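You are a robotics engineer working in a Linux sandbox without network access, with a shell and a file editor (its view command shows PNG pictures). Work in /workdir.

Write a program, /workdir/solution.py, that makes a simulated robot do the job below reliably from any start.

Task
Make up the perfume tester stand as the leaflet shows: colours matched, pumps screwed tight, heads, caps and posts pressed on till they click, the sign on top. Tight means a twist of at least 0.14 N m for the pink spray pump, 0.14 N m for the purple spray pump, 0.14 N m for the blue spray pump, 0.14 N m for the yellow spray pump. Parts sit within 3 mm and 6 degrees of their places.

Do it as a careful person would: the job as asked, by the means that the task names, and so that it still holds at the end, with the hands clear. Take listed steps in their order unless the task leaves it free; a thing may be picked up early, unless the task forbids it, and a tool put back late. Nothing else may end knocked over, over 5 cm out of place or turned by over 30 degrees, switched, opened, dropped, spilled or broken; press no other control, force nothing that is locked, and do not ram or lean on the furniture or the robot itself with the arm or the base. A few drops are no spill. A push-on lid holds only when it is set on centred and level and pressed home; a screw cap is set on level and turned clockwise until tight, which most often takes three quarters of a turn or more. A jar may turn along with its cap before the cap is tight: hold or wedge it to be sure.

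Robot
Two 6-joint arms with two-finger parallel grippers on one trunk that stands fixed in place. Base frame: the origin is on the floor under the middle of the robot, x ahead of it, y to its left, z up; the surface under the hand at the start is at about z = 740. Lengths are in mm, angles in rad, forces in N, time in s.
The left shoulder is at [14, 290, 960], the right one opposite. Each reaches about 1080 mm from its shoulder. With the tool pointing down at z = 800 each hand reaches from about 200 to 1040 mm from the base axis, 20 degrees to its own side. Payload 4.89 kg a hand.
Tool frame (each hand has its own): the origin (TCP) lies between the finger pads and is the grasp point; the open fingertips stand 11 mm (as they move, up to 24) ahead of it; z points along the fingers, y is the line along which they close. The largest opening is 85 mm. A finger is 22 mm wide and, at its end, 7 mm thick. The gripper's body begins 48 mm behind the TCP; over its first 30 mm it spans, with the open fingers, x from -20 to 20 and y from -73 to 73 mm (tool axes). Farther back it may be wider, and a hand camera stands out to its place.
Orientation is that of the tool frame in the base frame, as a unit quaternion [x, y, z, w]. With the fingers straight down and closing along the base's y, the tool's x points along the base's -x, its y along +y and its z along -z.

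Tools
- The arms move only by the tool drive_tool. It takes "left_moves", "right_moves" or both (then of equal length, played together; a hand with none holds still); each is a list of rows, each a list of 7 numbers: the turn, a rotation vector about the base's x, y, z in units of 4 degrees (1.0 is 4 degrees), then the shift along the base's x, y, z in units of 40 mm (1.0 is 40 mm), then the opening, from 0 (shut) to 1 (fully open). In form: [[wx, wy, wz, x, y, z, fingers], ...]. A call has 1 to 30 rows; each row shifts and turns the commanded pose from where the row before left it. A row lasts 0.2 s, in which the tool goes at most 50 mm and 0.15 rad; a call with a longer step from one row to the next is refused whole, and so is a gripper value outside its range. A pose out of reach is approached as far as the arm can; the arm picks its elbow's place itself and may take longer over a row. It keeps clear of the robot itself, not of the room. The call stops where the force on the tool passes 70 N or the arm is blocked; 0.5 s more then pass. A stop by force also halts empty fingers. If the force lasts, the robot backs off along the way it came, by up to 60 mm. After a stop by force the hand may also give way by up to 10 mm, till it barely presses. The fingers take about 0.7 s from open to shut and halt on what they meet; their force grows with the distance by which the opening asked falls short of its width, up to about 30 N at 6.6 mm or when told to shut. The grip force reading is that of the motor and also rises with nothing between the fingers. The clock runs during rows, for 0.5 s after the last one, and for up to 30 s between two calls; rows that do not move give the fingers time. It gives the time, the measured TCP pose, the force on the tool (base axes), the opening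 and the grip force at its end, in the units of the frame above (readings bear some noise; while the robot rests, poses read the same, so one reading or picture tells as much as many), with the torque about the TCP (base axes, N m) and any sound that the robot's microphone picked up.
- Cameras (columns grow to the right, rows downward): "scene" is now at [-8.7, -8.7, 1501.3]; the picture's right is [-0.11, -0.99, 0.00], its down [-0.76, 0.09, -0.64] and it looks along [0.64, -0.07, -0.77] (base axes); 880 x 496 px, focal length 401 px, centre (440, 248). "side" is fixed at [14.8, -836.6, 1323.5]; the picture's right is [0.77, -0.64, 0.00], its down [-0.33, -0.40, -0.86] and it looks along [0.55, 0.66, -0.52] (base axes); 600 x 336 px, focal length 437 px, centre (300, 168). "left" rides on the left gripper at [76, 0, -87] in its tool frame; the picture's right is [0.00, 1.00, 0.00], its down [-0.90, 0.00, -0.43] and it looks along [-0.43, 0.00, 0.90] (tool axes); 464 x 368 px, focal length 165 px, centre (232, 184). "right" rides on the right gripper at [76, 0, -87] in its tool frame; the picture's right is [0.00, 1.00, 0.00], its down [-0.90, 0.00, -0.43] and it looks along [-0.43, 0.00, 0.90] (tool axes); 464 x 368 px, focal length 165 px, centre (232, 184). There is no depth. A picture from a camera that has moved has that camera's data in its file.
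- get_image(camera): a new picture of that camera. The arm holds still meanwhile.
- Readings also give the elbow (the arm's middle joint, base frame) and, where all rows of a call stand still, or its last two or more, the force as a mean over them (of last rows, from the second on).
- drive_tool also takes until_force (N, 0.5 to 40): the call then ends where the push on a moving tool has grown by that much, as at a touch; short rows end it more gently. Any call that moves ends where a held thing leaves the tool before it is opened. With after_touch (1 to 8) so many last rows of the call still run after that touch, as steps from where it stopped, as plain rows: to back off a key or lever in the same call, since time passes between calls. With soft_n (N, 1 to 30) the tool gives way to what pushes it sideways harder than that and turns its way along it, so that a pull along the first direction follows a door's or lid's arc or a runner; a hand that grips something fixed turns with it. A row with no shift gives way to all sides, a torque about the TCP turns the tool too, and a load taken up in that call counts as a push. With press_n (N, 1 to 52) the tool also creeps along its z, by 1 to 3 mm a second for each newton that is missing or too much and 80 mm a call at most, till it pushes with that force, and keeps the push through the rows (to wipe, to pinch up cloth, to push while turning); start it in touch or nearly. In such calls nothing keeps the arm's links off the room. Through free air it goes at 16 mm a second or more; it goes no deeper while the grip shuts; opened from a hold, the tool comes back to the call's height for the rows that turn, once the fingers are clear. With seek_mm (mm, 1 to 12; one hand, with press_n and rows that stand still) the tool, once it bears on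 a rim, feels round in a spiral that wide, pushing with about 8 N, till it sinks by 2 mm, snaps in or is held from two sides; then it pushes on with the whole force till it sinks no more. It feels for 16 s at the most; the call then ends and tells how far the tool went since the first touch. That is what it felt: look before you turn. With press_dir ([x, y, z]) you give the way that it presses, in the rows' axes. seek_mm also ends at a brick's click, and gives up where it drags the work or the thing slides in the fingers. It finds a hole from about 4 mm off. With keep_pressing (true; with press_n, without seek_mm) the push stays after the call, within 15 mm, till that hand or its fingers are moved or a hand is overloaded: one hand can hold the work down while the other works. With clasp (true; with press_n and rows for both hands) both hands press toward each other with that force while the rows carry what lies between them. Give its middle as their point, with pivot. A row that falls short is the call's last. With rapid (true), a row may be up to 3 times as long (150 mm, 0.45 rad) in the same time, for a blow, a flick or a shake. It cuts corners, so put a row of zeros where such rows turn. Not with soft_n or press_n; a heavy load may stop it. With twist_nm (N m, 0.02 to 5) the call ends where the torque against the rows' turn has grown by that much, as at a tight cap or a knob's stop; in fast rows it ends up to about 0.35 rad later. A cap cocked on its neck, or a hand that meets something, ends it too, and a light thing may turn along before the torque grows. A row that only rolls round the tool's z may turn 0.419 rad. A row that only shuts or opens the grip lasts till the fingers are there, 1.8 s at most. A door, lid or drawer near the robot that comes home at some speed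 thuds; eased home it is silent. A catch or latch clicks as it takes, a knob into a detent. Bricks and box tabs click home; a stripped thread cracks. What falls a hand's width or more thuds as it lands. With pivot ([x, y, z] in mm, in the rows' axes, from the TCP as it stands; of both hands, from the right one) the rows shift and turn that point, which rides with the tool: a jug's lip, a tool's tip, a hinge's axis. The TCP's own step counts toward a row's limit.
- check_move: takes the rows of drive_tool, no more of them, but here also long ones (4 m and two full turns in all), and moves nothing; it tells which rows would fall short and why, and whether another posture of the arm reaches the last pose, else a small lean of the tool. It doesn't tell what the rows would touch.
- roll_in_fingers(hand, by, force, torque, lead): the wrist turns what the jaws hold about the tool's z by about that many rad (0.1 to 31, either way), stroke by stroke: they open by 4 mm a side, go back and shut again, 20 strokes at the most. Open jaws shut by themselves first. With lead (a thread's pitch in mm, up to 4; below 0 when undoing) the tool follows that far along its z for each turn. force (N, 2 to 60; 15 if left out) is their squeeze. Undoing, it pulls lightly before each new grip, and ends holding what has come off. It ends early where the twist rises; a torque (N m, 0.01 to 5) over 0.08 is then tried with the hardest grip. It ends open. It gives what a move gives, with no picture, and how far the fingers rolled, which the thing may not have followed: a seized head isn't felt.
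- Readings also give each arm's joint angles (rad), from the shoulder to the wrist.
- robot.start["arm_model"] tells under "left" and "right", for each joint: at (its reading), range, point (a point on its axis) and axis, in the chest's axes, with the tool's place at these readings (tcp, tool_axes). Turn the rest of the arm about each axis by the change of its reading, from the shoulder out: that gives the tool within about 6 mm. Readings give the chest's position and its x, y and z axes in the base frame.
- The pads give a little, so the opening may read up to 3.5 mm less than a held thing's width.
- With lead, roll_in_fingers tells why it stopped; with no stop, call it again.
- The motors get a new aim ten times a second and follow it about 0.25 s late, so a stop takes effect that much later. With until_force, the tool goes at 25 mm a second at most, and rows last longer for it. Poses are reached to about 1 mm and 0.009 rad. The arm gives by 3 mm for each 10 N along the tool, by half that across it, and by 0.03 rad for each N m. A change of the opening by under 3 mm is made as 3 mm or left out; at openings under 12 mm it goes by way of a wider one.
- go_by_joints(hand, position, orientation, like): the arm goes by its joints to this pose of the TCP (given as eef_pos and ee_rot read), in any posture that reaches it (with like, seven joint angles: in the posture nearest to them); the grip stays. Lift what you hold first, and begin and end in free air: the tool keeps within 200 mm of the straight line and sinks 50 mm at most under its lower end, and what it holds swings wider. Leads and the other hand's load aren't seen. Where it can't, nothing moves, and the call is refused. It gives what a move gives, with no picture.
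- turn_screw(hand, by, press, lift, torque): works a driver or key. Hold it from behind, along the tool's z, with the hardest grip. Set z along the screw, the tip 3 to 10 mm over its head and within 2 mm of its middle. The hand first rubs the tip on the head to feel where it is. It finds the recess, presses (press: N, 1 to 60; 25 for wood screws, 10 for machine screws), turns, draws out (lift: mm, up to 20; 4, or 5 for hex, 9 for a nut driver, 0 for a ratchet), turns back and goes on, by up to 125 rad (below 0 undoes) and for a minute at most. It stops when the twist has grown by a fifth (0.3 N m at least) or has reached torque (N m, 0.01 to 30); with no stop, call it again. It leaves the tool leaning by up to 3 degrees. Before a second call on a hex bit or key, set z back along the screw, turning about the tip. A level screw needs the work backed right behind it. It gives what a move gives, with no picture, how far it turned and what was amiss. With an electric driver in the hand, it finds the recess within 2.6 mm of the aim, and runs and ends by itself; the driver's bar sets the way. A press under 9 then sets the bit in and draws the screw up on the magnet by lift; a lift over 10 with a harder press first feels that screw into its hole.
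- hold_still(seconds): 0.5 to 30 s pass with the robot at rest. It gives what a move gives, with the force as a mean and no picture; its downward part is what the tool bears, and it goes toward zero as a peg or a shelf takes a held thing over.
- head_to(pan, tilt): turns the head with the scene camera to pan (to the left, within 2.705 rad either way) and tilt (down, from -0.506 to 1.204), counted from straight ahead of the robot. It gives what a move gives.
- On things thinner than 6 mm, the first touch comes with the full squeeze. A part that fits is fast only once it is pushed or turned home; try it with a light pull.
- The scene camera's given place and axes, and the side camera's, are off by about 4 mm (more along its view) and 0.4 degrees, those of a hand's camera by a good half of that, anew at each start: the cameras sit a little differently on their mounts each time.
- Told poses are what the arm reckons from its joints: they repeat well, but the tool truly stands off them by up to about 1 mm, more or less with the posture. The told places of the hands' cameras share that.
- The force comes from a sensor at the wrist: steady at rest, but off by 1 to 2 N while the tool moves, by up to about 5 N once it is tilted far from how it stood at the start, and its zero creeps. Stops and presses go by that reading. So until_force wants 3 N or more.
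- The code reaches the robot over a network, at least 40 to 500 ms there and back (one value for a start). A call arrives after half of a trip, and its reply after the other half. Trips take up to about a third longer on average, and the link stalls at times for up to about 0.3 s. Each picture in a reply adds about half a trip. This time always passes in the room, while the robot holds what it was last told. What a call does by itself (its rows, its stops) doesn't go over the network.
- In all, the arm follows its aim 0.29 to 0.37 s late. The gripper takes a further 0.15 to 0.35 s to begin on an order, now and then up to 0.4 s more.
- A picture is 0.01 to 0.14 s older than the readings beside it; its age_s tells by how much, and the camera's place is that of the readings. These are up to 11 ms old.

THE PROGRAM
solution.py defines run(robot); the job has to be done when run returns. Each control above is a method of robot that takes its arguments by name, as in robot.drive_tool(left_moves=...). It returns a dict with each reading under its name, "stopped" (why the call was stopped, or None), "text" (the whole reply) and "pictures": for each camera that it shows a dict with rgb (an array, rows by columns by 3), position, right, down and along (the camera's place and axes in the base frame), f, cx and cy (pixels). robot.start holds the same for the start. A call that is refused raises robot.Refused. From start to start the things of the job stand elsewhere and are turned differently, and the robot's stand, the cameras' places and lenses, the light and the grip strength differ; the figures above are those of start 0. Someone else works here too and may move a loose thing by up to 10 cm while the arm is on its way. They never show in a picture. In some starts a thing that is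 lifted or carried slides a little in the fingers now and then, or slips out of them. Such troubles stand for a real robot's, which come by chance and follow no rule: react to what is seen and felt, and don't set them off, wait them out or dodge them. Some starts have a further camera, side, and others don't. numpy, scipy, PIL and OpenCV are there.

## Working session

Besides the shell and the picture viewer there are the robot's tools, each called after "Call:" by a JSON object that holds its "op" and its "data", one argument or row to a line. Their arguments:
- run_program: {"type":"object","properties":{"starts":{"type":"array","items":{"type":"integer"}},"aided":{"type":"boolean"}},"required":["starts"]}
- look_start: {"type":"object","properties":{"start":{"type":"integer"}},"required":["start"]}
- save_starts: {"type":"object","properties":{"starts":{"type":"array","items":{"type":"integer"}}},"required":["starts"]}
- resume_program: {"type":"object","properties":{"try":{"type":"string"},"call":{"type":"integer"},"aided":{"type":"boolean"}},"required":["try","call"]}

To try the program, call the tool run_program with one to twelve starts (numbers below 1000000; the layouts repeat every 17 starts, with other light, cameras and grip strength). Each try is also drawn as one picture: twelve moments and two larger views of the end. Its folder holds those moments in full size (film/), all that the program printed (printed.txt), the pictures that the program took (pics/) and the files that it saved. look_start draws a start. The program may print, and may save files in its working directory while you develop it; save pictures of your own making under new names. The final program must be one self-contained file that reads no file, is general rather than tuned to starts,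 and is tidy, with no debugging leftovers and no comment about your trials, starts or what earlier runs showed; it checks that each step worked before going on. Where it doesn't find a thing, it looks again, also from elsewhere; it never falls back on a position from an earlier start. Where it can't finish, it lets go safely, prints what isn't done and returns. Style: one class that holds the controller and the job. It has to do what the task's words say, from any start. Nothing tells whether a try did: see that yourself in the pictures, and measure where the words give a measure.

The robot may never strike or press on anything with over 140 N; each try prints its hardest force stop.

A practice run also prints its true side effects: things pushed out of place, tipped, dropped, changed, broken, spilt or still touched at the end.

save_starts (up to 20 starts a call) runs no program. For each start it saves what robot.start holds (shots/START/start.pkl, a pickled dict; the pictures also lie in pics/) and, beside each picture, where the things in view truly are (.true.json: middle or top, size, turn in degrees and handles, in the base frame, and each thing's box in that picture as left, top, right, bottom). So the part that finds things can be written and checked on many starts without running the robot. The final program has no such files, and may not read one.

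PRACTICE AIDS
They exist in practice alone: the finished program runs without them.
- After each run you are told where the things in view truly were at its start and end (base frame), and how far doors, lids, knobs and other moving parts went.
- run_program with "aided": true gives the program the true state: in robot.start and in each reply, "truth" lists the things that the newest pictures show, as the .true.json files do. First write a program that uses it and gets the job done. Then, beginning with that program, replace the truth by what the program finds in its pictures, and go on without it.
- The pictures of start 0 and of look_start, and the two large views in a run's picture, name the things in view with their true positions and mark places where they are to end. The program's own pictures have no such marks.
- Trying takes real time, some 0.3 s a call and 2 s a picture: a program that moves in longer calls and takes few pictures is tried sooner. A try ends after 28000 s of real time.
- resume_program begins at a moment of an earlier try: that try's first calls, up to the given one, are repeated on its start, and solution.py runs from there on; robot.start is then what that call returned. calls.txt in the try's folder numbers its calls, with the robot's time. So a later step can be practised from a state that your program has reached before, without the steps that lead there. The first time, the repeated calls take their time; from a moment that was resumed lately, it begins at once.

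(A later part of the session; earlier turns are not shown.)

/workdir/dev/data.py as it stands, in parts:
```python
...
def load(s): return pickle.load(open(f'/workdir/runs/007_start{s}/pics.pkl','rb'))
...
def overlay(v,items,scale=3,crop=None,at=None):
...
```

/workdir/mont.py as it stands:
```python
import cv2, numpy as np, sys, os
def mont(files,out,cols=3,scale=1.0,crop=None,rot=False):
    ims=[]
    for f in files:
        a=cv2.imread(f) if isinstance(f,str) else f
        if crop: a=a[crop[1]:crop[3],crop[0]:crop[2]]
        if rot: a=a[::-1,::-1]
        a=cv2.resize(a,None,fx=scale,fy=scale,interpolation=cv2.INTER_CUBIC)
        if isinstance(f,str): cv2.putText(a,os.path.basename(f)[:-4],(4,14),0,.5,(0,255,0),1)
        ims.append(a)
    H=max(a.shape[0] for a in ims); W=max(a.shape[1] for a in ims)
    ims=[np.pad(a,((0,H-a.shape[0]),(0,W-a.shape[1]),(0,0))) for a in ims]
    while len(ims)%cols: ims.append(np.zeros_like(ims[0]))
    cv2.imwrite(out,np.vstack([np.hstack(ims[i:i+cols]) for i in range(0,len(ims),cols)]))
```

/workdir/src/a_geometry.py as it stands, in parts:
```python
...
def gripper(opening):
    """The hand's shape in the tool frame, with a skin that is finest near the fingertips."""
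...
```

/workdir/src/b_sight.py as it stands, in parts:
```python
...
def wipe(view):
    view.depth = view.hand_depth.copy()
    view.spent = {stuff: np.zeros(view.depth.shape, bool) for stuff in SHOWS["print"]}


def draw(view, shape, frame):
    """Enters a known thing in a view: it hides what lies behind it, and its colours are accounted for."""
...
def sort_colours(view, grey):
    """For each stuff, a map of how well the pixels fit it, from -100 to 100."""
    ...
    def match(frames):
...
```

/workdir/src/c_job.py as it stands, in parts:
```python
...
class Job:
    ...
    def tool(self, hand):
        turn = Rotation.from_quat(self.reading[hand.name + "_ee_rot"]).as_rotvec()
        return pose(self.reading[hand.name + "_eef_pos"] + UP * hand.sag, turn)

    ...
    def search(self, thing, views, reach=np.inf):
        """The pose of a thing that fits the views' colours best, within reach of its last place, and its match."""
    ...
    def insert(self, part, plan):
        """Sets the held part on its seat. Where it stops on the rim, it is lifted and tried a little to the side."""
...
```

View /workdir/runs/008_start0/film.png

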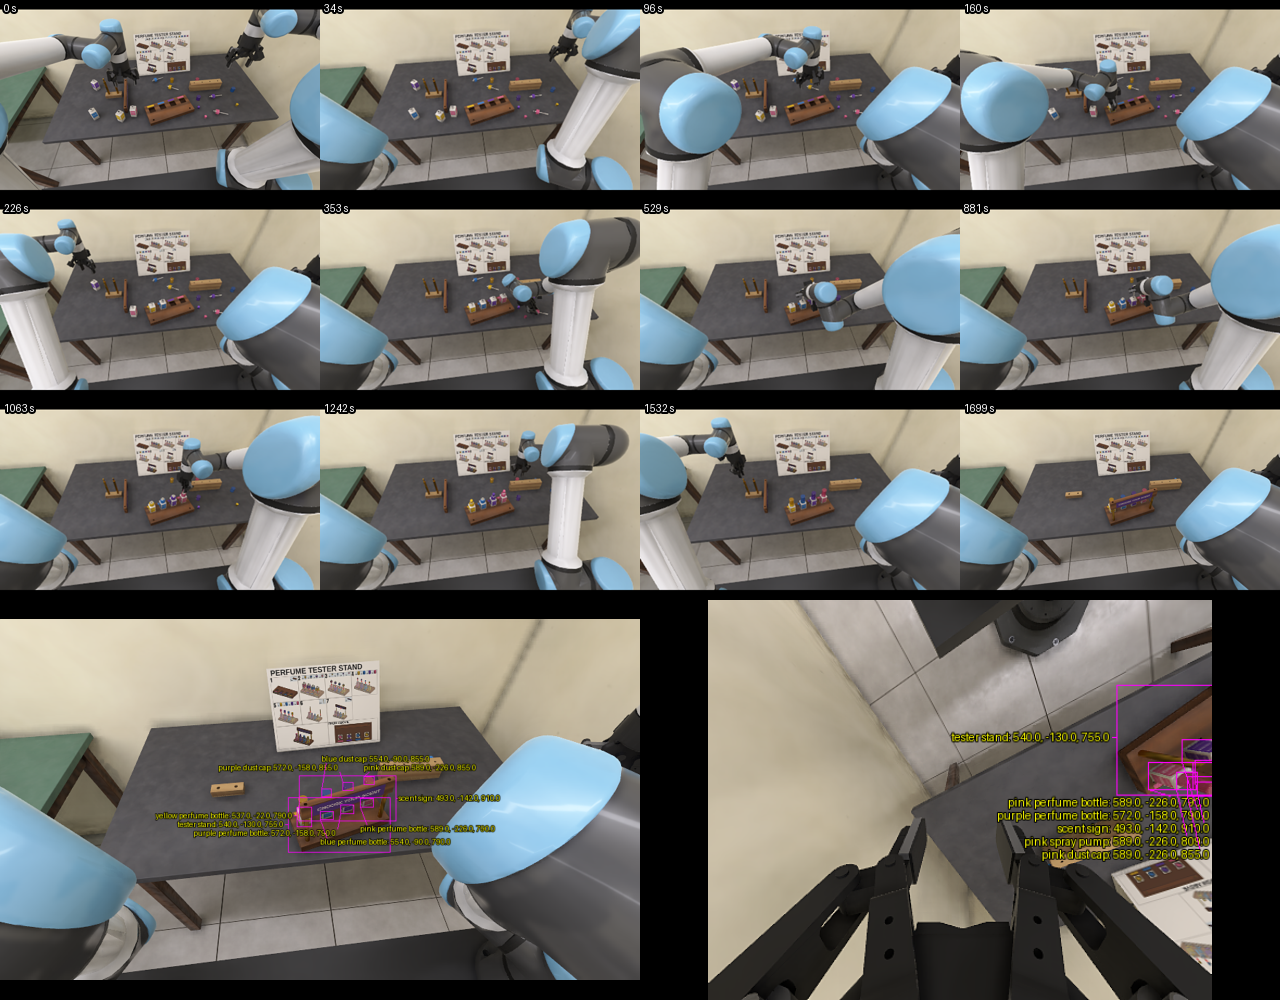

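```bash
cd /workdir; cat > lg.py <<'E'
import sys,re
# lg.py run from to [drop-regex]
run,a,b=sys.argv[1],int(sys.argv[2]),int(sys.argv[3]); drop=sys.argv[4] if len(sys.argv)>4 else '^$'; keep=sys.argv[5] if len(sys.argv)>5 else '.'
for l in open(f'/workdir/runs/{run}/log.txt'):
    m=re.match(r'\s*[\d.]+ #(\d+)\s+(.*)',l)
    if not m:
        print(l.rstrip()); continue
    if not a<=int(m[1])<=b: continue
    t=m[2]
    t=re.sub(r'"(left|right) joints allow[^"]*"(, )?','',t).replace(' []','')
    t=re.sub(r'stopped in row (\d+) \(\w+ hand\): the force on the tool changed by as much as was asked[^\'"]*',r'TOUCH\1',t)
    t=re.sub(r'z\[ ?-?0\. +-?0\. +-?1\. *\]','',t); t=re.sub(r' +',' ',t).replace('[ ','[').replace(' ]',']'); t=re.sub(r' \d+\.\ds$','',t)
    t=t.replace("'until_force': ",'uf').replace('> drive','>'); t=re.sub(r' Tz -?0\.0\d?','',t); t=re.sub(r'(\d)\.(?=[ \]])',r'\1',t); t=re.sub(r'\[v\d+,v\d+,[^\]]*\]','[vs]',t)
    if re.search(drop,t) or not re.search(keep,t): continue
    print(m[1],t[:230])
E
tail -n1 runs/008_start0/log.txt;tail -n1 runs/008_start1/log.txt; python lg.py 008_start0 100 702 '^$' '^(mount|measure_load|height|push|press|!!|> roll|inspect)' | sed 's/left\|right//; s/ at=.*//'
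```

```text
1699.0 #702 END real 2080 cpu 55
2057.2 #1065 END real 2516 cpu 97
103 inspect blue bottle  -> True
103 mount purple bottle plan( cost=0.8 w=36 lean=-0
118 measure_load  v32 -> 0.83 d[-0.47 -0.4 2.39] r[-0.22 0.7 -0.01]
118 height  purple bottle -> 45.77
125 height  purple bottle -> -1.72
129 inspect purple bottle  -> True
129 mount pink bottle plan( cost=1.2 w=36 lean=-0
146 measure_load  v36 -> 0.90 d[-0.68 -0.83 2.1] r[0.08 1.06 -0.03]
146 height  pink bottle -> 45.59
152 height  pink bottle -> 0.59
156 inspect pink bottle  -> True
156 mount pink pump plan( cost=1.0 w=29.4 lean=-45
172 measure_load  v40 -> 0.76 d[-0.68 -0.62 0.68] r[-0.03 0.8 0.03]
172 height  pink pump -> 79.28
181 height  pink pump -> 10.36
192 > roll_ r 0 {'by': 8, 'force': 30, 'torque': 0.2, 'lead': 3} [588.4, -225.0, 850.9] F [0.0, 0.3, 0.4] w 43.9 0.0 ['fingers rolled: 7.994', 'strokes: 4']
193 > roll_ r 0 {'by': 8, 'force': 30, 'torque': 0.2, 'lead': 3} [589.7, -225.7, 848.2] F [0.0, 0.5, 0.2] w 43.9 0.1 ['fingers rolled: 7.994', 'strokes: 5']
194 > roll_ r 0 {'by': 8, 'force': 30, 'torque': 0.2, 'lead': 3} [590.2, -226.0, 847.6] F [0.0, 0.6, 0.2] w 43.6 0.0 ['fingers rolled: 2.217', 'strokes: 3', 'stopped: the twist at the wrist rose to the torque asked for']
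198 inspect pink pump  -> True
198 mount blue pump plan( cost=2.6 w=29.4 lean=-45
212 measure_load  v45 -> 0.85 d[-1.34 -0.66 1.43] r[0.03 1.04 -0.02]
212 height  blue pump -> 80.18
218 height  blue pump -> 8.82
231 > roll_ r 0 {'by': 8, 'force': 30, 'torque': 0.2, 'lead': 3} [554.9, -89.3, 851.6] F [0.3, 0.5, 0.0] w 43.9 0.1 ['fingers rolled: 7.994', 'strokes: 4']
232 > roll_ r 0 {'by': 8, 'force': 30, 'torque': 0.2, 'lead': 3} [555.3, -89.7, 849.0] F [0.3, 0.7, 0.0] w 43.9 0.1 ['fingers rolled: 7.994', 'strokes: 4']
233 > roll_ r 0 {'by': 8, 'force': 30, 'torque': 0.2, 'lead': 3} [555.5, -90.3, 848.5] F [0.3, 0.5, 0.0] w 43.2 0.0 ['fingers rolled: 2.74', 'strokes: 4', 'stopped: the twist at the wrist rose to the torque asked for']
237 inspect blue pump  -> True
237 mount yellow pump plan( cost=4.2 w=29.4 lean=-45
253 measure_load  v50 -> 0.60 d[-0.27 -0.41 0.26] r[0.04 0.51 -0.04]
253 height  yellow pump -> 79.49
259 height  yellow pump -> 9.10
270 > roll_ l 0 {'by': 8, 'force': 30, 'torque': 0.2, 'lead': 3} [536.1, -21.9, 850.7] F [0.0, -1.0, 0.1] w 43.9 0.1 ['fingers rolled: 7.994', 'strokes: 5']
271 > roll_ l 0 {'by': 8, 'force': 30, 'torque': 0.2, 'lead': 3} [536.5, -21.1, 848.1] F [0.0, -0.6, 0.1] w 43.9 0.1 ['fingers rolled: 7.994', 'strokes: 4']
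272 > roll_ l 0 {'by': 8, 'force': 30, 'torque': 0.2, 'lead': 3} [537.0, -21.2, 847.6] F [0.2, -1.0, 0.2] w 43.9 0.1 ['fingers rolled: 2.723', 'strokes: 3', 'stopped: the twist at the wrist rose to the torque asked for']
276 inspect yellow pump  -> True
276 mount purple pump plan( cost=4.9 w=29.4 lean=-45
293 measure_load  v55 -> 0.77 d[-2.51 -0.6 0.09] r[0.03 -0.43 -0.03]
293 height  purple pump -> 81.32
302 height  purple pump -> 7.13
315 > roll_ r 0 {'by': 8, 'force': 30, 'torque': 0.2, 'lead': 3} [571.1, -157.1, 851.3] F [0.1, 1.2, 0.4] w 43.9 0.0 ['fingers rolled: 7.994', 'strokes: 4']
316 > roll_ r 0 {'by': 8, 'force': 30, 'torque': 0.2, 'lead': 3} [572.5, -157.2, 848.1] F [0.1, 0.7, 0.1] w 43.9 0.0 ['fingers rolled: 7.994', 'strokes: 4']
317 > roll_ r 0 {'by': 8, 'force': 30, 'torque': 0.2, 'lead': 3} [571.7, -157.7, 847.2] F [0.2, 1.2, 0.7] w 42.8 0.1 ['fingers rolled: 2.321', 'strokes: 3', 'stopped: the twist at the wrist rose to the torque asked for']
321 inspect purple pump  -> True
321 mount pink head plan( cost=0.0 w=15.8 lean=-0
338 measure_load  v60 -> 0.79 d[1.51 -0.15 0.23] r[0.01 0.08 -0]
338 height  pink head -> 45.23
347 height  pink head -> 4.83
352 push  6.70 30 -> True
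356 inspect pink head  -> True
356 mount yellow head plan( cost=0.0 w=15.8 lean=-0
371 measure_load  v64 -> 0.72 d[1.7 -0.4 0.78] r[0.01 -0.14 -0]
371 height  yellow head -> 44.50
380 height  yellow head -> 4.01
385 push  6.70 30 -> True
389 inspect yellow head  -> True
389 mount purple head plan( cost=0.4 w=15.8 lean=-0
404 measure_load  v68 -> 0.82 d[0.9 -0.5 0.41] r[0 -0.02 -0]
404 height  purple head -> 45.11
410 height  purple head -> 4.72
416 push  6.70 30 -> True
420 inspect purple head  -> False
420 mount blue head plan( cost=1.7 w=15.8 lean=-0
432 !! fetch RuntimeError('the fingers missed it')
432 !! mount RuntimeError('the fingers missed it')
434 mount blue head plan( cost=2.3 w=15.8 lean=-0
436 !! fetch RuntimeError('it has moved')
436 !! mount RuntimeError('it has moved')
442 mount pink cap plan( cost=0.0 w=27.4 lean=-0
458 measure_load  v75 -> 0.76 d[-0.18 -0.6 -0.05] r[0.02 0.12 0]
458 height  pink cap -> 45.27
467 height  pink cap -> 5.16
477 height  pink cap -> 0.27
482 push  3 30 -> True
486 inspect pink cap  -> True
486 mount purple cap plan( cost=0.0 w=27.4 lean=-0
502 measure_load  v79 -> 1.00 d[-0.05 -1.02 0.71] r[-0.02 0.24 -0]
502 height  purple cap -> 43.97
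511 height  purple cap -> 3.77
516 push  3 30 -> True
520 inspect purple cap  -> True
520 mount blue cap plan( cost=0.0 w=27.4 lean=-0
533 measure_load  v83 -> 0.97 d[-0.17 -0.96 0.21] r[-0.02 0.36 0]
533 height  blue cap -> 45.30
542 height  blue cap -> 0.60
546 push  3 30 -> True
550 inspect blue cap  -> True
550 mount yellow cap plan( cost=0.0 w=27.4 lean=-0
566 measure_load  v87 -> 0.98 d[-0.59 -0.88 0.07] r[-0.04 0.35 -0]
566 height  yellow cap -> 44.76
574 height  yellow cap -> 4.97
584 height  yellow cap -> 4.87
594 height  yellow cap -> 0.07
599 push  3 30 -> True
603 inspect yellow cap  -> True
603 mount the post plan( cost=0.8 w=7.2 lean=-0
620 measure_load  v91 -> 0.53 d[-0.58 -0.25 0] r[0.12 0.13 0]
620 height  the post -> 42.04
629 height  the post -> 0.04
634 push  3 45 -> True
638 inspect the post  -> True
638 mount the post plan( cost=1.9 w=7.2 lean=-0
654 measure_load  v95 -> 0.79 d[-1.39 -0.08 -0.15] r[-0.02 0.92 0.01]
654 height  the post -> 43.12
663 height  the post -> 0.82
670 push  3 45 -> True
674 inspect the post  -> True
674 mount the sign plan( cost=1.1 w=18 lean=-0
690 measure_load  v99 -> 0.68 d[0.31 -0.27 0.79] r[-0.02 -0.1 -0.11]
690 height  the sign -> 44.49
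696 height  the sign -> -1.09
700 inspect the sign  -> True
```

```bash
cd /workdir; python lg.py 008_start0 338 352 '^(height|look)'; echo; python lg.py 008_start0 420 441 '^(look|search the post)'; echo; python lg.py 008_start0 566 599 '^(height|look)'; echo;  python lg.py 008_start0 662 670
```

```text
338 measure_load right v60 -> 0.79 d[1.51 -0.15 0.23] r[0.01 0.08 -0]
338 measure [the stand] [v60] [2,2,1.50,0,0,0.01] -> 0.82 d[-0.53 -0.01 -0.2] r[0 0 -0.06] [538.19 -130.3 740.01]y104.6
338 measure [pink bottle,pink pump] [v60] [1,1,0,0,0,0.03] -> 0.62 d[-0.28 0.59 0] r[0 -0 0.87] [587.77 -225.82 748]y106.9
339 > r 2 [588.8, -224.1, 920.0] F [0.2, 0.6, 0.5] w 15.1 29.7
340 > r 2 [587.1, -224.8, 919.2] F [0.5, 0.8, 0.7] w 15.1 29.8
341 > r 2 [587.3, -223.8, 920.3] F [0.3, 0.6, 0.2] w 15.1 29.5
342 > r 2 [587.1, -224.9, 919.2] F [0.3, 0.9, 0.5] w 15.1 30.0
343 > r 10 {uf4} [587.2, -223.8, 887.2] F [0.3, 0.6, 0.7] w 15.1 29.6
344 > r 2 {uf4} [587.2, -223.7, 886.4] F [0.5, 1.0, 0.6] w 15.1 30.6
345 > r 2 {uf4} [587.2, -225.0, 886.3] F [0.7, 1.3, 0.7] w 15.1 30.1
346 > r 2 {uf4} [587.0, -225.0, 886.2] F [0.8, 1.1, 0.6] w 15.1 30.4
347 > r 7 {uf4} [587.3, -223.9, 882.3] F [0.3, 0.7, 4.7] w 15.1 29.9
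348 > r 3 [588.0, -223.7, 881.2] F [-0.2, 0.6, 8.0] w 15.1 29.7
349 > r 3 [588.0, -223.6, 880.1] F [0.8, 0.4, 12.1] w 15.1 29.8
350 > r 3 [588.4, -223.4, 878.8] F [-0.4, -0.1, 17.2] w 15.1 30.2
351 > r 3 [588.3, -223.5, 876.2] F [0.8, -0.4, 17.5] w 15.1 29.8 ['heard: snap']
352 > r 1 [588.1, -223.6, 876.3] F [1.3, 0.4, 5.3] w 15.1 30.0
352 push right 6.70 30 -> True
352 release right

420 measure [the stand] [v69] [2,2,1.50,0,0,0.01] -> 0.90 d[0.12 -0.26 0.03] r[0 0 0.04] [538.76 -130.32 740.19]y104.7
420 measure [purple bottle,purple pump,purple head] [v69] [1,1,0,0,0,0.03] -> 0.64 d[0.36 0.01 0] r[0 0 -0.63] [571.59 -159 748.19]y-74.5
420 measure [purple head] [v69] [0.50,0.50,4,0,0,0.02] -> 0.73 d[0.13 0.01 -2.83] r[-0 -0 0] [571.73 -159 846.36]y-74.5
420 inspect purple head right -> False
420 plan blue head [553.56 -90.2 849.19]y-73.9 -> plan(right cost=1.7 w=15.8 lean=-0 at=[766.92 -435.39 768]y2.4)
420 mount blue head plan(right cost=1.7 w=15.8 lean=-0 at=[766.92 -435.39 768]y2.4)
420 fetch blue head plan(right cost=1.7 w=15.8 lean=-0 at=[766.92 -435.39 768]y2.4)
421 > r 14 [766.6, -435.1, 868.2] F [0.4, 0.8, 0.9] w 85.1 0.0
422 measure [blue head] [v70] [2,2,0.30,0,0,0.05] -> 0.64 d[-1.47 1.2 -0.02] r[0 -0 -0.04] [767.57 -434.73 739.98]y-140.9
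422 sight blue head right -> True
423 > r 4 [766.5, -435.1, 868.2] F [0.4, 0.7, 0.6] w 28.1 0.1
424 > r 3 {uf6} [767.8, -435.2, 812.8] F [0.5, 0.7, 0.9] w 28.1 0.0
425 measure [blue head] [v71] [2,2,0.30,0,0,0.05] -> 0.89 d[-0.46 -0.31 -0.04] r[-0 -0 -0.14] [767.97 -435.42 739.93]y-74.5
425 sight blue head right -> True
426 > r 2 [767.3, -434.9, 807.9] F [0.2, 1.0, 0.9] w 28.1 0.1
427 > r 2 [768.4, -435.9, 807.9] F [0.2, 1.2, 1.0] w 28.1 0.1
428 > r 2 [768.5, -435.1, 808.1] F [0.2, 1.2, 0.7] w 28.1 0.0
429 > r 2 [767.5, -435.0, 808.2] F [0.4, 1.0, 0.7] w 28.1 0.1
430 > r 8 {uf5} [768.3, -436.3, 772.5] F [0.3, 1.0, 1.0] w 28.1 0.0
431 > r 4 {uf5} [768.5, -436.3, 767.7] F [-0.2, 1.1, 0.9] w 28.1 0.0
432 > r 2 [768.5, -436.3, 767.8] F [-0.3, 1.4, 0.8] w 0.0 23.9
432 !! fetch RuntimeError('the fingers missed it')
432 !! mount RuntimeError('the fingers missed it')
432 recover 
432 release right
433 > r 2 [768.5, -436.3, 767.8] F [-0.1, 1.3, 1.0] w 10.1 0.0
434 > r 3 [768.6, -436.2, 813.1] F [0.5, 0.7, -0.3] w 10.1 0.2
434 plan blue head [553.56 -90.2 849.19]y-73.9 -> plan(right cost=2.3 w=15.8 lean=-0 at=[767.97 -435.42 767.93]y0.5)
434 mount blue head plan(right cost=2.3 w=15.8 lean=-0 at=[767.97 -435.42 767.93]y0.5)
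434 fetch blue head plan(right cost=2.3 w=15.8 lean=-0 at=[767.97 -435.42 767.93]y0.5)
435 > r 6 [767.8, -435.8, 868.2] F [0.1, 1.0, 0.5] w 85.1 0.0
436 search blue head [v72] 130 -> [[791.21 -529.88 747.9]z[-0.93 0.37 0]y158.3,0.79]
436 sight blue head right -> False
436 !! fetch RuntimeError('it has moved')
436 !! mount RuntimeError('it has moved')
436 recover 
436 release right
437 > r 2 [767.7, -435.8, 868.1] F [0.2, 0.9, 0.8] w 85.1 0.2
438 > r 4 [767.8, -435.9, 912.6] F [0.2, 0.9, -0.1] w 85.1 0.0
438 plan blue head [553.56 -90.2 849.19]y-73.9 -> None
438 recover 
438 release right
439 > r 2 [767.8, -435.9, 912.6] F [0.4, 0.8, 0.0] w 85.1 0.0
440 > r 4 [767.4, -435.7, 957.6] F [-0.2, 0.5, 0.2] w 85.1 0.1
440 plan blue head [553.56 -90.2 849.19]y-73.9 -> None
440 recover 
440 release right
441 > r 2 [767.5, -435.7, 957.4] F [-0.2, 0.8, 0.5] w 85.1 0.0

566 measure_load right v87 -> 0.98 d[-0.59 -0.88 0.07] r[-0.04 0.35 -0]
566 measure [the stand] [v87] [2,2,1.50,0,0,0.01] -> 0.85 d[0.29 0.12 0.07] r[-0 0 0.07] [539.33 -130.28 740.27]y104.8
566 measure [yellow bottle,yellow pump,yellow head] [v87] [1,1,0,0,0,0.03] -> 0.74 d[-0.05 -0.1 0] r[0 0 -0.2] [535.92 -23.36 748.28]y-73.5
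567 > r 2 [536.6, -21.6, 918.2] F [0.1, 0.8, 0.6] w 27.2 29.5
568 > r 2 [536.4, -22.2, 918.0] F [0.2, 1.1, 0.1] w 27.2 29.6
569 > r 2 [536.4, -22.4, 918.2] F [0.0, 1.1, 0.2] w 27.2 30.1
570 > r 9 {uf4} [536.7, -22.9, 888.4] F [0.2, 1.3, 0.7] w 27.2 29.9
571 > r 2 {uf4} [536.8, -23.0, 888.5] F [-0.1, 1.1, 0.5] w 27.2 29.5
572 > r 2 {uf4} [536.8, -21.9, 887.6] F [0.1, 0.9, 0.5] w 27.2 29.6
573 > r 2 {uf4} [536.6, -21.8, 888.8] F [0.5, 1.0, 0.2] w 27.2 29.8
574 > r 13 {uf4} [536.5, -22.6, 881.3] F [0.2, 0.9, 0.8] w 27.2 30.3 ["TOUCH9's line, as far along as the tool got"]
575 > r 1 [536.4, -22.7, 887.5] F [0.2, 1.2, -0.3] w 27.2 30.0
576 > r 2 [537.8, -22.9, 888.3] F [-0.2, 1.3, -0.2] w 27.2 29.8
577 > r 2 [537.9, -22.9, 888.3] F [-0.1, 1.0, -0.1] w 27.2 30.0
578 > r 2 [537.6, -21.9, 888.3] F [0.1, 0.8, -0.2] w 27.2 29.7
579 > r 2 [537.7, -22.7, 888.1] F [0.1, 1.2, -0.3] w 27.2 29.8
580 > r 2 {uf4} [538.6, -22.8, 888.2] F [-0.1, 1.2, -0.3] w 27.2 29.5
581 > r 2 {uf4} [537.7, -21.9, 888.3] F [0.0, 1.0, -0.1] w 27.2 29.6
582 > r 2 {uf4} [537.5, -23.1, 888.3] F [0.0, 1.1, 0.1] w 27.2 29.6
583 > r 2 {uf4} [537.5, -21.9, 888.2] F [0.2, 1.0, 0.1] w 27.2 30.1
584 > r 12 {uf4} [538.1, -22.9, 881.2] F [0.1, 0.8, 1.3] w 27.2 29.7 ["TOUCH9's line, as far along as the tool got"]
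585 > r 1 [538.0, -22.8, 887.2] F [-0.2, 0.7, -0.4] w 27.2 29.4
586 > r 2 [537.1, -22.0, 888.2] F [0.0, 0.6, -0.1] w 27.2 29.7
587 > r 2 [537.2, -20.8, 888.0] F [-0.2, 0.9, -0.1] w 27.2 29.7
588 > r 2 [537.2, -20.6, 889.1] F [-0.1, 0.8, -0.1] w 27.2 30.1
589 > r 2 [537.1, -21.5, 888.1] F [0.0, 1.1, 0.3] w 27.2 29.7
590 > r 2 {uf4} [537.1, -21.6, 888.1] F [0.0, 0.7, 0.5] w 27.2 29.5
591 > r 2 {uf4} [537.0, -21.5, 888.1] F [-0.1, 1.3, 0.3] w 27.2 29.9
592 > r 2 {uf4} [538.0, -21.4, 888.8] F [-0.1, 1.1, 0.1] w 27.2 29.6
593 > r 2 {uf4} [537.2, -20.5, 887.9] F [0.1, 1.0, 0.0] w 27.2 30.0
594 > r 12 {uf4} [537.1, -21.7, 876.4] F [-0.1, 1.9, 3.1] w 27.2 29.3
595 > r 3 [537.3, -21.4, 876.3] F [-0.5, 0.9, 7.2] w 27.2 30.2
596 > r 3 [537.4, -21.5, 876.2] F [-1.6, 2.1, 13.8] w 27.2 29.5
597 > r 3 [537.6, -21.4, 876.1] F [-3.2, 1.4, 20.6] w 27.2 30.2
598 > r 3 [537.2, -21.3, 874.7] F [-4.6, 0.2, 25.6] w 27.2 29.9 ['heard: snap']
599 > r 1 [537.1, -21.6, 874.8] F [0.0, 2.5, 3.1] w 27.2 30.0
599 push right 3 30 -> True
599 release right

662 > l 2 {uf4} [523.7, -256.8, 933.5] F [0.9, -1.0, -0.7] w 7.9 29.4
663 > l 21 {uf4} [523.8, -256.8, 912.1] F [1.4, -1.7, 0.3] w 7.9 29.7 ["TOUCH20's line, as far along as the tool got"]
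663 height left the post -> 0.82
664 > l 3 [523.9, -256.9, 912.0] F [1.3, -1.7, 4.9] w 7.9 29.9
665 > l 3 [524.0, -257.1, 911.9] F [1.2, -1.4, 11.0] w 7.9 30.1
666 > l 3 [524.1, -257.8, 911.8] F [1.0, -1.0, 16.2] w 7.9 29.5
667 > l 3 [523.8, -257.6, 911.4] F [0.7, -1.4, 18.9] w 7.9 29.6
668 > l 3 [524.0, -257.5, 909.6] F [0.8, -1.0, 23.3] w 7.9 30.0
669 > l 3 [523.3, -257.5, 908.8] F [-2.7, 0.7, 26.7] w 7.9 30.2 ['heard: snap']
670 > l 1 [523.3, -257.3, 908.8] F [0.9, -3.9, 0.4] w 7.9 29.7
670 push left 3 45 -> True
670 release left
```

```bash
cd /workdir; python lg.py 008_start1 0 600 '^$' '^(mount|measure_load|height|push|press|!! [^m]|> roll|calib|search the leaf|locate)' | sed 's/left\|right//; s/ at=.*//' | head -70
```

```text
3 search the leaflet [v0] inf -> [[1096.31 490.4 740]y21.0,0.37]
34 calibrate  -> [vs] d[1.79 0.71 3.17] r[0.33 -0.09 0.12] sag 0.36 [621.35 43.87 740]y-89.6
45 calibrate  -> [vs] d[1.59 0.27 -3.18] r[0.24 0.05 -0.25] sag 0.93 [620.6 42.88 740]y-89.4
45 mount pink bottle plan( cost=0.0 w=36 lean=-0
58 measure_load  v23 -> 0.95 d[-1.01 0.1 2.14] r[0.02 0.79 -0.06]
58 height  pink bottle -> 46.42
66 height  pink bottle -> -0.67
70 mount purple bottle plan( cost=0.0 w=36 lean=-0
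85 measure_load  v27 -> 0.98 d[-0.72 0.05 2.15] r[-0.02 0.72 -0.05]
85 height  purple bottle -> 45.93
94 height  purple bottle -> 2.14
98 mount blue bottle plan( cost=0.0 w=36 lean=-0
114 measure_load  v31 -> 0.93 d[-0.59 0.01 2.36] r[-0.09 0.87 -0.04]
114 height  blue bottle -> 45.12
123 height  blue bottle -> -1.57
127 mount yellow bottle plan( cost=0.3 w=36 lean=-0
143 measure_load  v35 -> 0.98 d[-1.42 0.03 2.53] r[-0.07 0.59 -0.03]
143 height  yellow bottle -> 45.13
150 height  yellow bottle -> 4.04
159 height  yellow bottle -> 16.94
169 height  yellow bottle -> 18.25
179 height  yellow bottle -> 17.75
189 height  yellow bottle -> 9.34
199 height  yellow bottle -> -1.76
203 mount blue pump plan( cost=1.7 w=29.4 lean=-45
217 measure_load  v39 -> 0.50 d[-1.29 0.51 0.36] r[0.04 0.17 -0.03]
217 height  blue pump -> 80.57
226 height  blue pump -> 7.50
237 > roll_ r 0 {'by': 8, 'force': 30, 'torque': 0.2, 'lead': 3} [596.4, 8.4, 852.3] F [-0.1, 1.0, 0.6] w 43.9 0.0 ['fingers rolled: 7.994', 'strokes: 4']
238 > roll_ r 0 {'by': 8, 'force': 30, 'torque': 0.2, 'lead': 3} [595.0, 8.0, 849.7] F [-0.5, 1.2, 0.4] w 43.9 0.1 ['fingers rolled: 7.994', 'strokes: 4']
239 > roll_ r 0 {'by': 8, 'force': 30, 'torque': 0.2, 'lead': 3} [596.1, 7.6, 849.2] F [-0.4, 0.8, 0.4] w 43.9 0.0 ['fingers rolled: 2.723', 'strokes: 3', 'stopped: the twist at the wrist rose to the torque asked for']
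243 mount pink pump plan( cost=2.9 w=29.4 lean=-45
259 measure_load  v44 -> 0.65 d[-1.76 0.48 1.16] r[-0.02 1.18 0.03]
259 height  pink pump -> 81.17
268 height  pink pump -> 10.11
278 > roll_ r 0 {'by': 8, 'force': 30, 'torque': 0.2, 'lead': 3} [595.0, 147.1, 850.5] F [-0.2, 1.0, 0.4] w 43.9 0.0 ['fingers rolled: 7.994', 'strokes: 4']
279 > roll_ r 0 {'by': 8, 'force': 30, 'torque': 0.2, 'lead': 3} [595.4, 148.3, 847.3] F [-0.5, 0.7, 0.1] w 43.9 0.1 ['fingers rolled: 7.994', 'strokes: 4']
280 > roll_ r 0 {'by': 8, 'force': 30, 'torque': 0.2, 'lead': 3} [595.5, 147.9, 845.8] F [-0.3, 0.9, -0.1] w 43.9 0.1 ['fingers rolled: 2.827', 'strokes: 3', 'stopped: the twist at the wrist rose to the torque asked for']
284 mount yellow pump plan( cost=4.9 w=29.4 lean=-45
300 measure_load  v49 -> 0.64 d[-6.35 0.25 7.43] r[-0.02 2.67 -0]
302 measure_load  v50 -> 0.76 d[0.13 0.06 -0.49] r[0.02 -0.22 -0.03]
302 height  yellow pump -> 80.23
311 height  yellow pump -> 11.63
321 height  yellow pump -> 11.34
326 height  yellow pump -> 11.27
330 height  yellow pump -> 11.69
336 height  yellow pump -> 11.92
346 height  yellow pump -> 11.68
356 height  yellow pump -> 11.19
357 !! insert RuntimeError("it doesn't go in")
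359 mount purple pump plan( cost=6.5 w=29.4 lean=-0
361 !! fetch RuntimeError('it has moved')
363 locate purple pump
369 mount yellow pump plan( cost=1.3 w=29.4 lean=-0
371 !! fetch RuntimeError('it has moved')
383 mount yellow head plan( cost=0.0 w=15.8 lean=-0
399 measure_load  v58 -> 1.02 d[-0.98 0.68 0.4] r[-0.01 -0.23 0]
399 height  yellow head -> 44.35
404 height  yellow head -> 12.65
412 height  yellow head -> 7.24
418 push  6.70 30 -> False
420 press yellow head
439 push  10 48 -> False
440 !! press RuntimeError("it doesn't click")
442 mount purple head plan( cost=0.5 w=15.8 lean=-0
458 measure_load  v62 -> 0.55 d[0.88 0.14 0.46] r[-0 -0.1 -0]
458 height  purple head -> 45.40
467 height  purple head -> 3.60
474 push  6.70 30 -> False
476 press purple head
```

```bash
cd /workdir; python lg.py 008_start1 143 160 '^(look)'; python lg.py 008_start1 189 203 '^(look|plan)';  python lg.py 008_start1 296 312 '^(look|plan)'; python lg.py 008_start1 356 372 '^(look|>)'
python - <<'E'
import sys; sys.path.insert(0,'/workdir')
from mont import mont
mont([f'runs/008_start1/v/{n:03d}.jpg' for n in (35,36,49,50,52,53)],'view/a.png',3,0.7)
E
```

```text
143 measure_load left v35 -> 0.98 d[-1.42 0.03 2.53] r[-0.07 0.59 -0.03]
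143 measure [the stand] [v35] [2,2,1.50,0,0,0.01] -> 0.95 d[-0.24 -0.13 0.54] r[-0 0 -0] [620.31 42.77 740.44]y-89.4
143 height left yellow bottle -> 45.13
144 > l 2 [597.0, -61.4, 862.0] F [0.1, -0.1, -0.7] w 34.8 30.7
145 > l 2 [596.9, -60.8, 863.4] F [-0.3, -0.2, -1.1] w 34.8 30.5
146 > l 2 [597.8, -60.5, 863.0] F [-0.3, -0.2, -1.2] w 34.8 30.8
147 > l 2 [597.7, -60.7, 862.8] F [-0.5, -0.2, -1.1] w 34.8 30.9
148 > l 6 {uf4} [597.3, -61.2, 845.9] F [0.3, -0.3, -1.0] w 34.8 30.9
149 > l 2 {uf4} [597.4, -61.1, 845.8] F [0.1, -0.1, -1.1] w 34.8 31.1
150 > l 25 {uf4} [597.4, -61.8, 824.8] F [-0.2, -1.2, -1.3] w 34.8 31.1 ["TOUCH20's line, as far along as the tool got"]
150 height left yellow bottle -> 4.04
151 > l 1 [597.4, -61.4, 831.0] F [-0.1, -2.9, -2.1] w 34.8 30.8
152 > l 2 [598.4, -60.1, 845.7] F [-0.2, 0.1, -1.3] w 34.8 31.2
153 > l 2 [598.5, -60.1, 845.7] F [-0.2, 0.2, -1.1] w 34.8 30.7
154 > l 2 [599.1, -61.4, 845.9] F [0.0, 0.2, -1.1] w 34.8 31.2
155 > l 2 [599.1, -61.4, 845.4] F [-0.4, 0.1, -1.1] w 34.8 31.0
156 > l 2 {uf4} [597.8, -60.3, 846.4] F [-0.6, -0.4, -1.3] w 34.8 31.0
157 > l 2 {uf4} [599.1, -61.4, 845.4] F [-0.8, -0.2, -0.9] w 34.8 30.5
158 > l 2 {uf4} [598.8, -61.1, 846.4] F [-0.7, -0.5, -1.1] w 34.8 31.0
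159 > l 25 {uf4} [598.5, -61.7, 837.7] F [-0.6, -0.9, -1.1] w 34.8 30.8 ["TOUCH10's line, as far along as the tool got"]
159 height left yellow bottle -> 16.94
160 > l 1 [598.6, -60.5, 844.1] F [-0.3, -0.1, -1.2] w 34.8 30.4
189 > l 25 {uf4} [595.7, -61.6, 830.1] F [-0.3, -0.5, -0.6] w 34.8 31.0 ["TOUCH15's line, as far along as the tool got"]
189 height left yellow bottle -> 9.34
190 > l 1 [595.6, -61.2, 836.1] F [-0.4, -2.2, -1.4] w 34.8 30.6
191 > l 2 [597.0, -61.3, 846.3] F [-0.3, -0.1, -1.1] w 34.8 31.4
192 > l 2 [596.8, -62.5, 846.0] F [-0.4, -0.2, -1.2] w 34.8 31.4
193 > l 2 [597.1, -61.5, 845.8] F [-0.3, 0.0, -1.0] w 34.8 30.9
194 > l 2 [597.1, -62.1, 844.9] F [-0.3, 0.2, -1.1] w 34.8 30.0
195 > l 2 {uf4} [595.9, -62.0, 846.4] F [-0.2, 0.1, -1.0] w 34.8 30.8
196 > l 2 {uf4} [597.1, -62.0, 846.3] F [-0.3, 0.2, -1.0] w 34.8 30.8
197 > l 2 {uf4} [596.8, -62.3, 845.7] F [-0.2, 0.4, -1.3] w 34.8 30.6
198 > l 2 {uf4} [596.9, -62.3, 845.7] F [-0.3, 0.3, -1.2] w 34.8 30.5
199 > l 25 {uf4} [596.6, -61.7, 819.0] F [-0.5, 0.3, 0.1] w 34.8 30.8 ["TOUCH25's line, as far along as the tool got"]
199 height left yellow bottle -> -1.76
199 release left
200 > l 2 [596.6, -61.7, 819.0] F [-0.5, 0.0, -0.2] w 45.1 0.0
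201 > l 4 [596.6, -61.1, 863.9] F [-0.5, 0.1, -0.6] w 45.1 0.1
202 > l 2 [596.6, -61.2, 863.9] F [-0.4, 0.2, -0.7] w 50.4 0.0
203 measure [the stand] [v36] [2,2,1.50,0,0,0.01] -> 0.96 d[0.03 0.23 -0.14] r[-0 0 -0.02] [620.35 43 740.3]y-89.4
203 measure [yellow bottle] [v36] [1,1,0,0,0,0.03] -> 0.87 d[-0.33 -0.08 0] r[-0 0 0.23] [597.13 -62.32 748.3]y-89.2
203 measure [yellow bottle] [v36] [0.50,0.50,4,0,0,0.02] -> 0.85 d[-0.03 0.33 0.69] r[-0 0 0.02] [597.1 -61.99 749]y-89.1
203 inspect yellow bottle left -> True
203 mount blue pump plan(right cost=1.7 w=29.4 lean=-45 at=[581.94 -486.33 766.72]z[-0.7 0.08 -0.71]y-6.9)
203 fetch blue pump plan(right cost=1.7 w=29.4 lean=-45 at=[581.94 -486.33 766.72]z[-0.7 0.08 -0.71]y-6.9)
203 park left
296 > r 2 [634.4, -385.9, 765.9] F [2.4, -1.3, -1.7] Tz 0.2 w 28.8 30.4
297 > r 3 [634.1, -385.7, 795.9] F [2.9, -1.2, -2.2] Tz 0.24 w 28.8 30.7
297 insert yellow pump plan(right cost=4.9 w=29.4 lean=-45 at=[633.95 -386 766.72]z[-0.12 0.7 -0.71]y-80.4)
298 > r 25 [586.8, -67.2, 934.2] F [-1.8, 1.9, -1.3] Tz -0.25 w 28.8 30.7
299 > r 2 [588.2, -67.4, 924.0] F [-1.7, 2.1, -1.0] Tz -0.29 w 28.8 31.1
300 measure_load right v49 -> 0.64 d[-6.35 0.25 7.43] r[-0.02 2.67 -0]
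300 measure [the stand] [v49] [2,2,1.50,0,0,0.01] -> 0.79 d[0.42 0.04 1] r[0 -0 0.05] [621.34 43.88 740.57]y-89.5
300 measure [yellow bottle] [v49] [1,1,0,0,0,0.03] -> 0.77 d[0.08 0.52 0] r[-0 -0 -0.89] [598.28 -60.8 748.56]y-90.4
301 > r 2 [579.1, -71.2, 924.3] F [-1.3, 2.1, -1.6] Tz -0.3 w 28.8 30.9
302 measure_load right v50 -> 0.76 d[0.13 0.06 -0.49] r[0.02 -0.22 -0.03]
302 measure [the stand] [v50] [2,2,1.50,0,0,0.01] -> 0.76 d[0.06 -0.18 -0.13] r[0 -0 -0.08] [621.4 43.7 740.44]y-89.6
302 measure [yellow bottle] [v50] [1,1,0,0,0,0.03] -> 0.77 d[0.15 -0.01 0] r[0 -0 0.08] [598.35 -60.95 748.44]y-90.4
302 height right yellow pump -> 80.23
303 > r 2 [579.1, -71.1, 922.0] F [-1.2, 2.0, -1.3] Tz -0.25 w 28.8 30.8
304 > r 2 [580.1, -71.1, 921.1] F [-1.4, 2.3, -1.1] Tz -0.3 w 28.8 31.0
305 > r 2 [580.1, -72.2, 921.1] F [-1.5, 2.4, -1.2] Tz -0.32 w 28.8 30.3
306 > r 2 [580.0, -72.3, 922.0] F [-1.5, 1.9, -1.3] Tz -0.28 w 28.8 31.0
307 > r 17 {uf4} [580.3, -71.7, 859.1] F [-1.4, 2.5, -1.3] Tz -0.3 w 28.8 31.4
308 > r 2 {uf4} [580.5, -72.0, 860.3] F [-1.3, 2.2, -1.1] Tz -0.29 w 28.8 31.2
309 > r 2 {uf4} [579.3, -71.6, 860.5] F [-1.5, 1.9, -1.4] Tz -0.26 w 28.8 30.6
310 > r 2 {uf4} [580.4, -71.9, 860.2] F [-1.2, 2.3, -1.2] Tz -0.29 w 28.8 30.9
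311 > r 11 {uf4} [580.6, -71.7, 855.7] F [-1.4, 2.0, -0.5] Tz -0.28 w 28.8 30.9 ["TOUCH8's line, as far along as the tool got"]
311 height right yellow pump -> 11.63
312 > r 1 [580.4, -71.8, 861.0] F [-1.4, 1.8, -1.6] Tz -0.28 w 28.8 30.6
356 height right yellow pump -> 11.19
357 !! insert RuntimeError("it doesn't go in")
357 !! mount RuntimeError("it doesn't go in")
357 recover 
357 release right
359 plan purple pump [597.16 78.53 820.44]y-89.6 -> plan(right cost=6.5 w=29.4 lean=-0 at=[712.16 -293.57 832]y-95.3)
359 plan yellow pump [598.35 -60.95 820.44]y-90.4 -> plan(right cost=1.2 w=29.4 lean=-0 at=[598.52 -61.18 865.65]y-60.5)
359 mount purple pump plan(right cost=6.5 w=29.4 lean=-0 at=[712.16 -293.57 832]y-95.3)
359 fetch purple pump plan(right cost=6.5 w=29.4 lean=-0 at=[712.16 -293.57 832]y-95.3)
361 search purple pump [v51] 130 -> [[719.68 -308.96 754.7]z[-0.16 0.99 0]y99.2,0.00]
361 sight purple pump right -> False
361 !! fetch RuntimeError('it has moved')
361 !! mount RuntimeError('it has moved')
361 recover 
361 release right
363 locate purple pump
369 search purple pump [vs] 300 -> [[888.84 -50.36 754.7]z[-0.17 0.99 0]y99.6,0.21]
369 plan purple pump [597.16 78.53 820.44]y-89.6 -> None
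369 plan yellow pump [598.35 -60.95 820.44]y-90.4 -> plan(right cost=1.3 w=29.4 lean=-0 at=[598.52 -61.18 865.65]y104.5)
369 mount yellow pump plan(right cost=1.3 w=29.4 lean=-0 at=[598.52 -61.18 865.65]y104.5)
369 fetch yellow pump plan(right cost=1.3 w=29.4 lean=-0 at=[598.52 -61.18 865.65]y104.5)
371 measure [yellow pump] [v55] [2,2,0.30,0,0,0.05] -> 0.29 d[0 0 0] r[0 0 0] [604.78 -61.73 837.65]y35.7
371 search yellow pump [v55] 130 -> [[603.14 -29.5 754.7]z[-0.3 0.96 0]y107.2,0.29]
371 sight yellow pump right -> False
371 !! fetch RuntimeError('it has moved')
371 !! mount RuntimeError('it has moved')
371 recover 
371 release right
```

View /workdir/view/a.png

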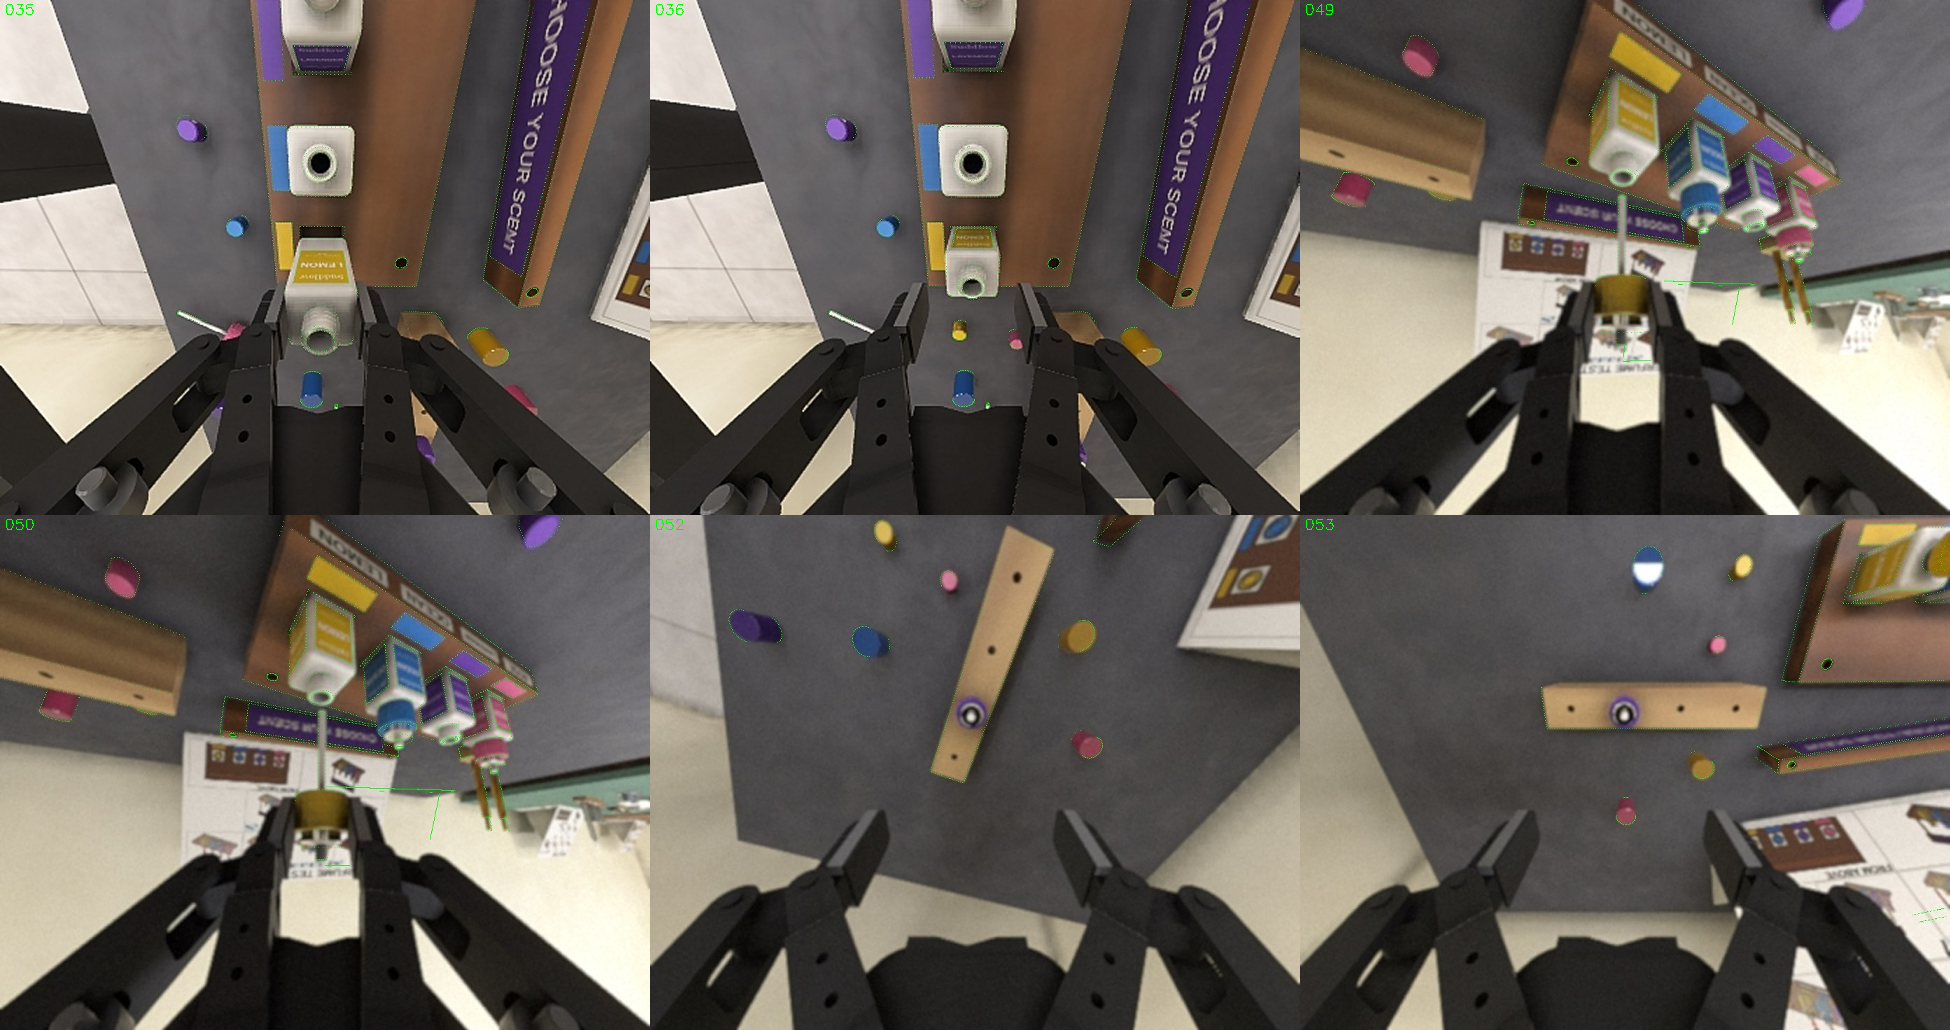

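```bash
cd /workdir; cat > dev/rv.py <<'E'
import sys,pickle; sys.path[:0]=['/workdir','/workdir/src','/workdir/dev']
from data import *
import functools
shape_of=functools.cache(shape_of)
def rv(run,n):
    d=pickle.load(open(f'/workdir/runs/{run}/v/{n:03d}.pkl','rb'))
    rgb=cv2.imdecode(d['png'],1)
    v=Record(rgb=rgb,size=np.array(rgb.shape[1::-1]),told=d['told'],frame=d['frame'],focal=d['focal'],centre=d['centre'],hand_depth=np.full(rgb.shape[:2],np.inf,'f4'),d=Record(**d))
    wipe(v)
    if d['hand']: draw(v,gripper(round(d['width'])),d['tool']); v.hand_depth=v.depth
    wipe(v); sort_colours(v,d['grey'])
    v.T={}
    for k,c,F,kn,m in d['things']:
        if kn: v.T[(k,c) if (k,c) not in v.T else (k,2)]=F
    v.held=d['things'][d['held']][:2] if d['held'] else None
    return v
def comp(v,without=()):
    wipe(v)
    for key,F in v.T.items():
        if key not in without: draw(v,shape_of(key[0],key[1] if key[1]!=2 else None),F)
    if v.held and v.held not in without: draw(v,shape_of(*v.held),v.d.tool@v.d.load)
def zoom(f,cx,cy,w,h,s=2.5):
    a=cv2.imread(f); return cv2.resize(a[2*cy-h:2*cy+h,2*cx-w:2*cx+w],None,fx=s,fy=s,interpolation=cv2.INTER_CUBIC)
E
python - <<'E'
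import sys; sys.path.insert(0,'/workdir/dev')
from rv import *
ims=[]
for r,n in (('008_start1',44),('008_start1',49),('008_start0',87),('008_start0',60),('008_start0',24)):
    v=rv(r,n); comp(v,[v.held]); items=[(shape_of(*v.held),v.d.tool@v.d.load)]+[(shape_of(*k),F) for k,F in v.T.items() if k[1]==v.held[1] and F[2,3]>745]
    for it in items: draw(v,*it)
    a=overlay(v,items,6); ims.append(a[6*100:6*270,6*202:6*262])
mont(ims,'/workdir/view/a.png',5)
E
```

```text
(no output)
```

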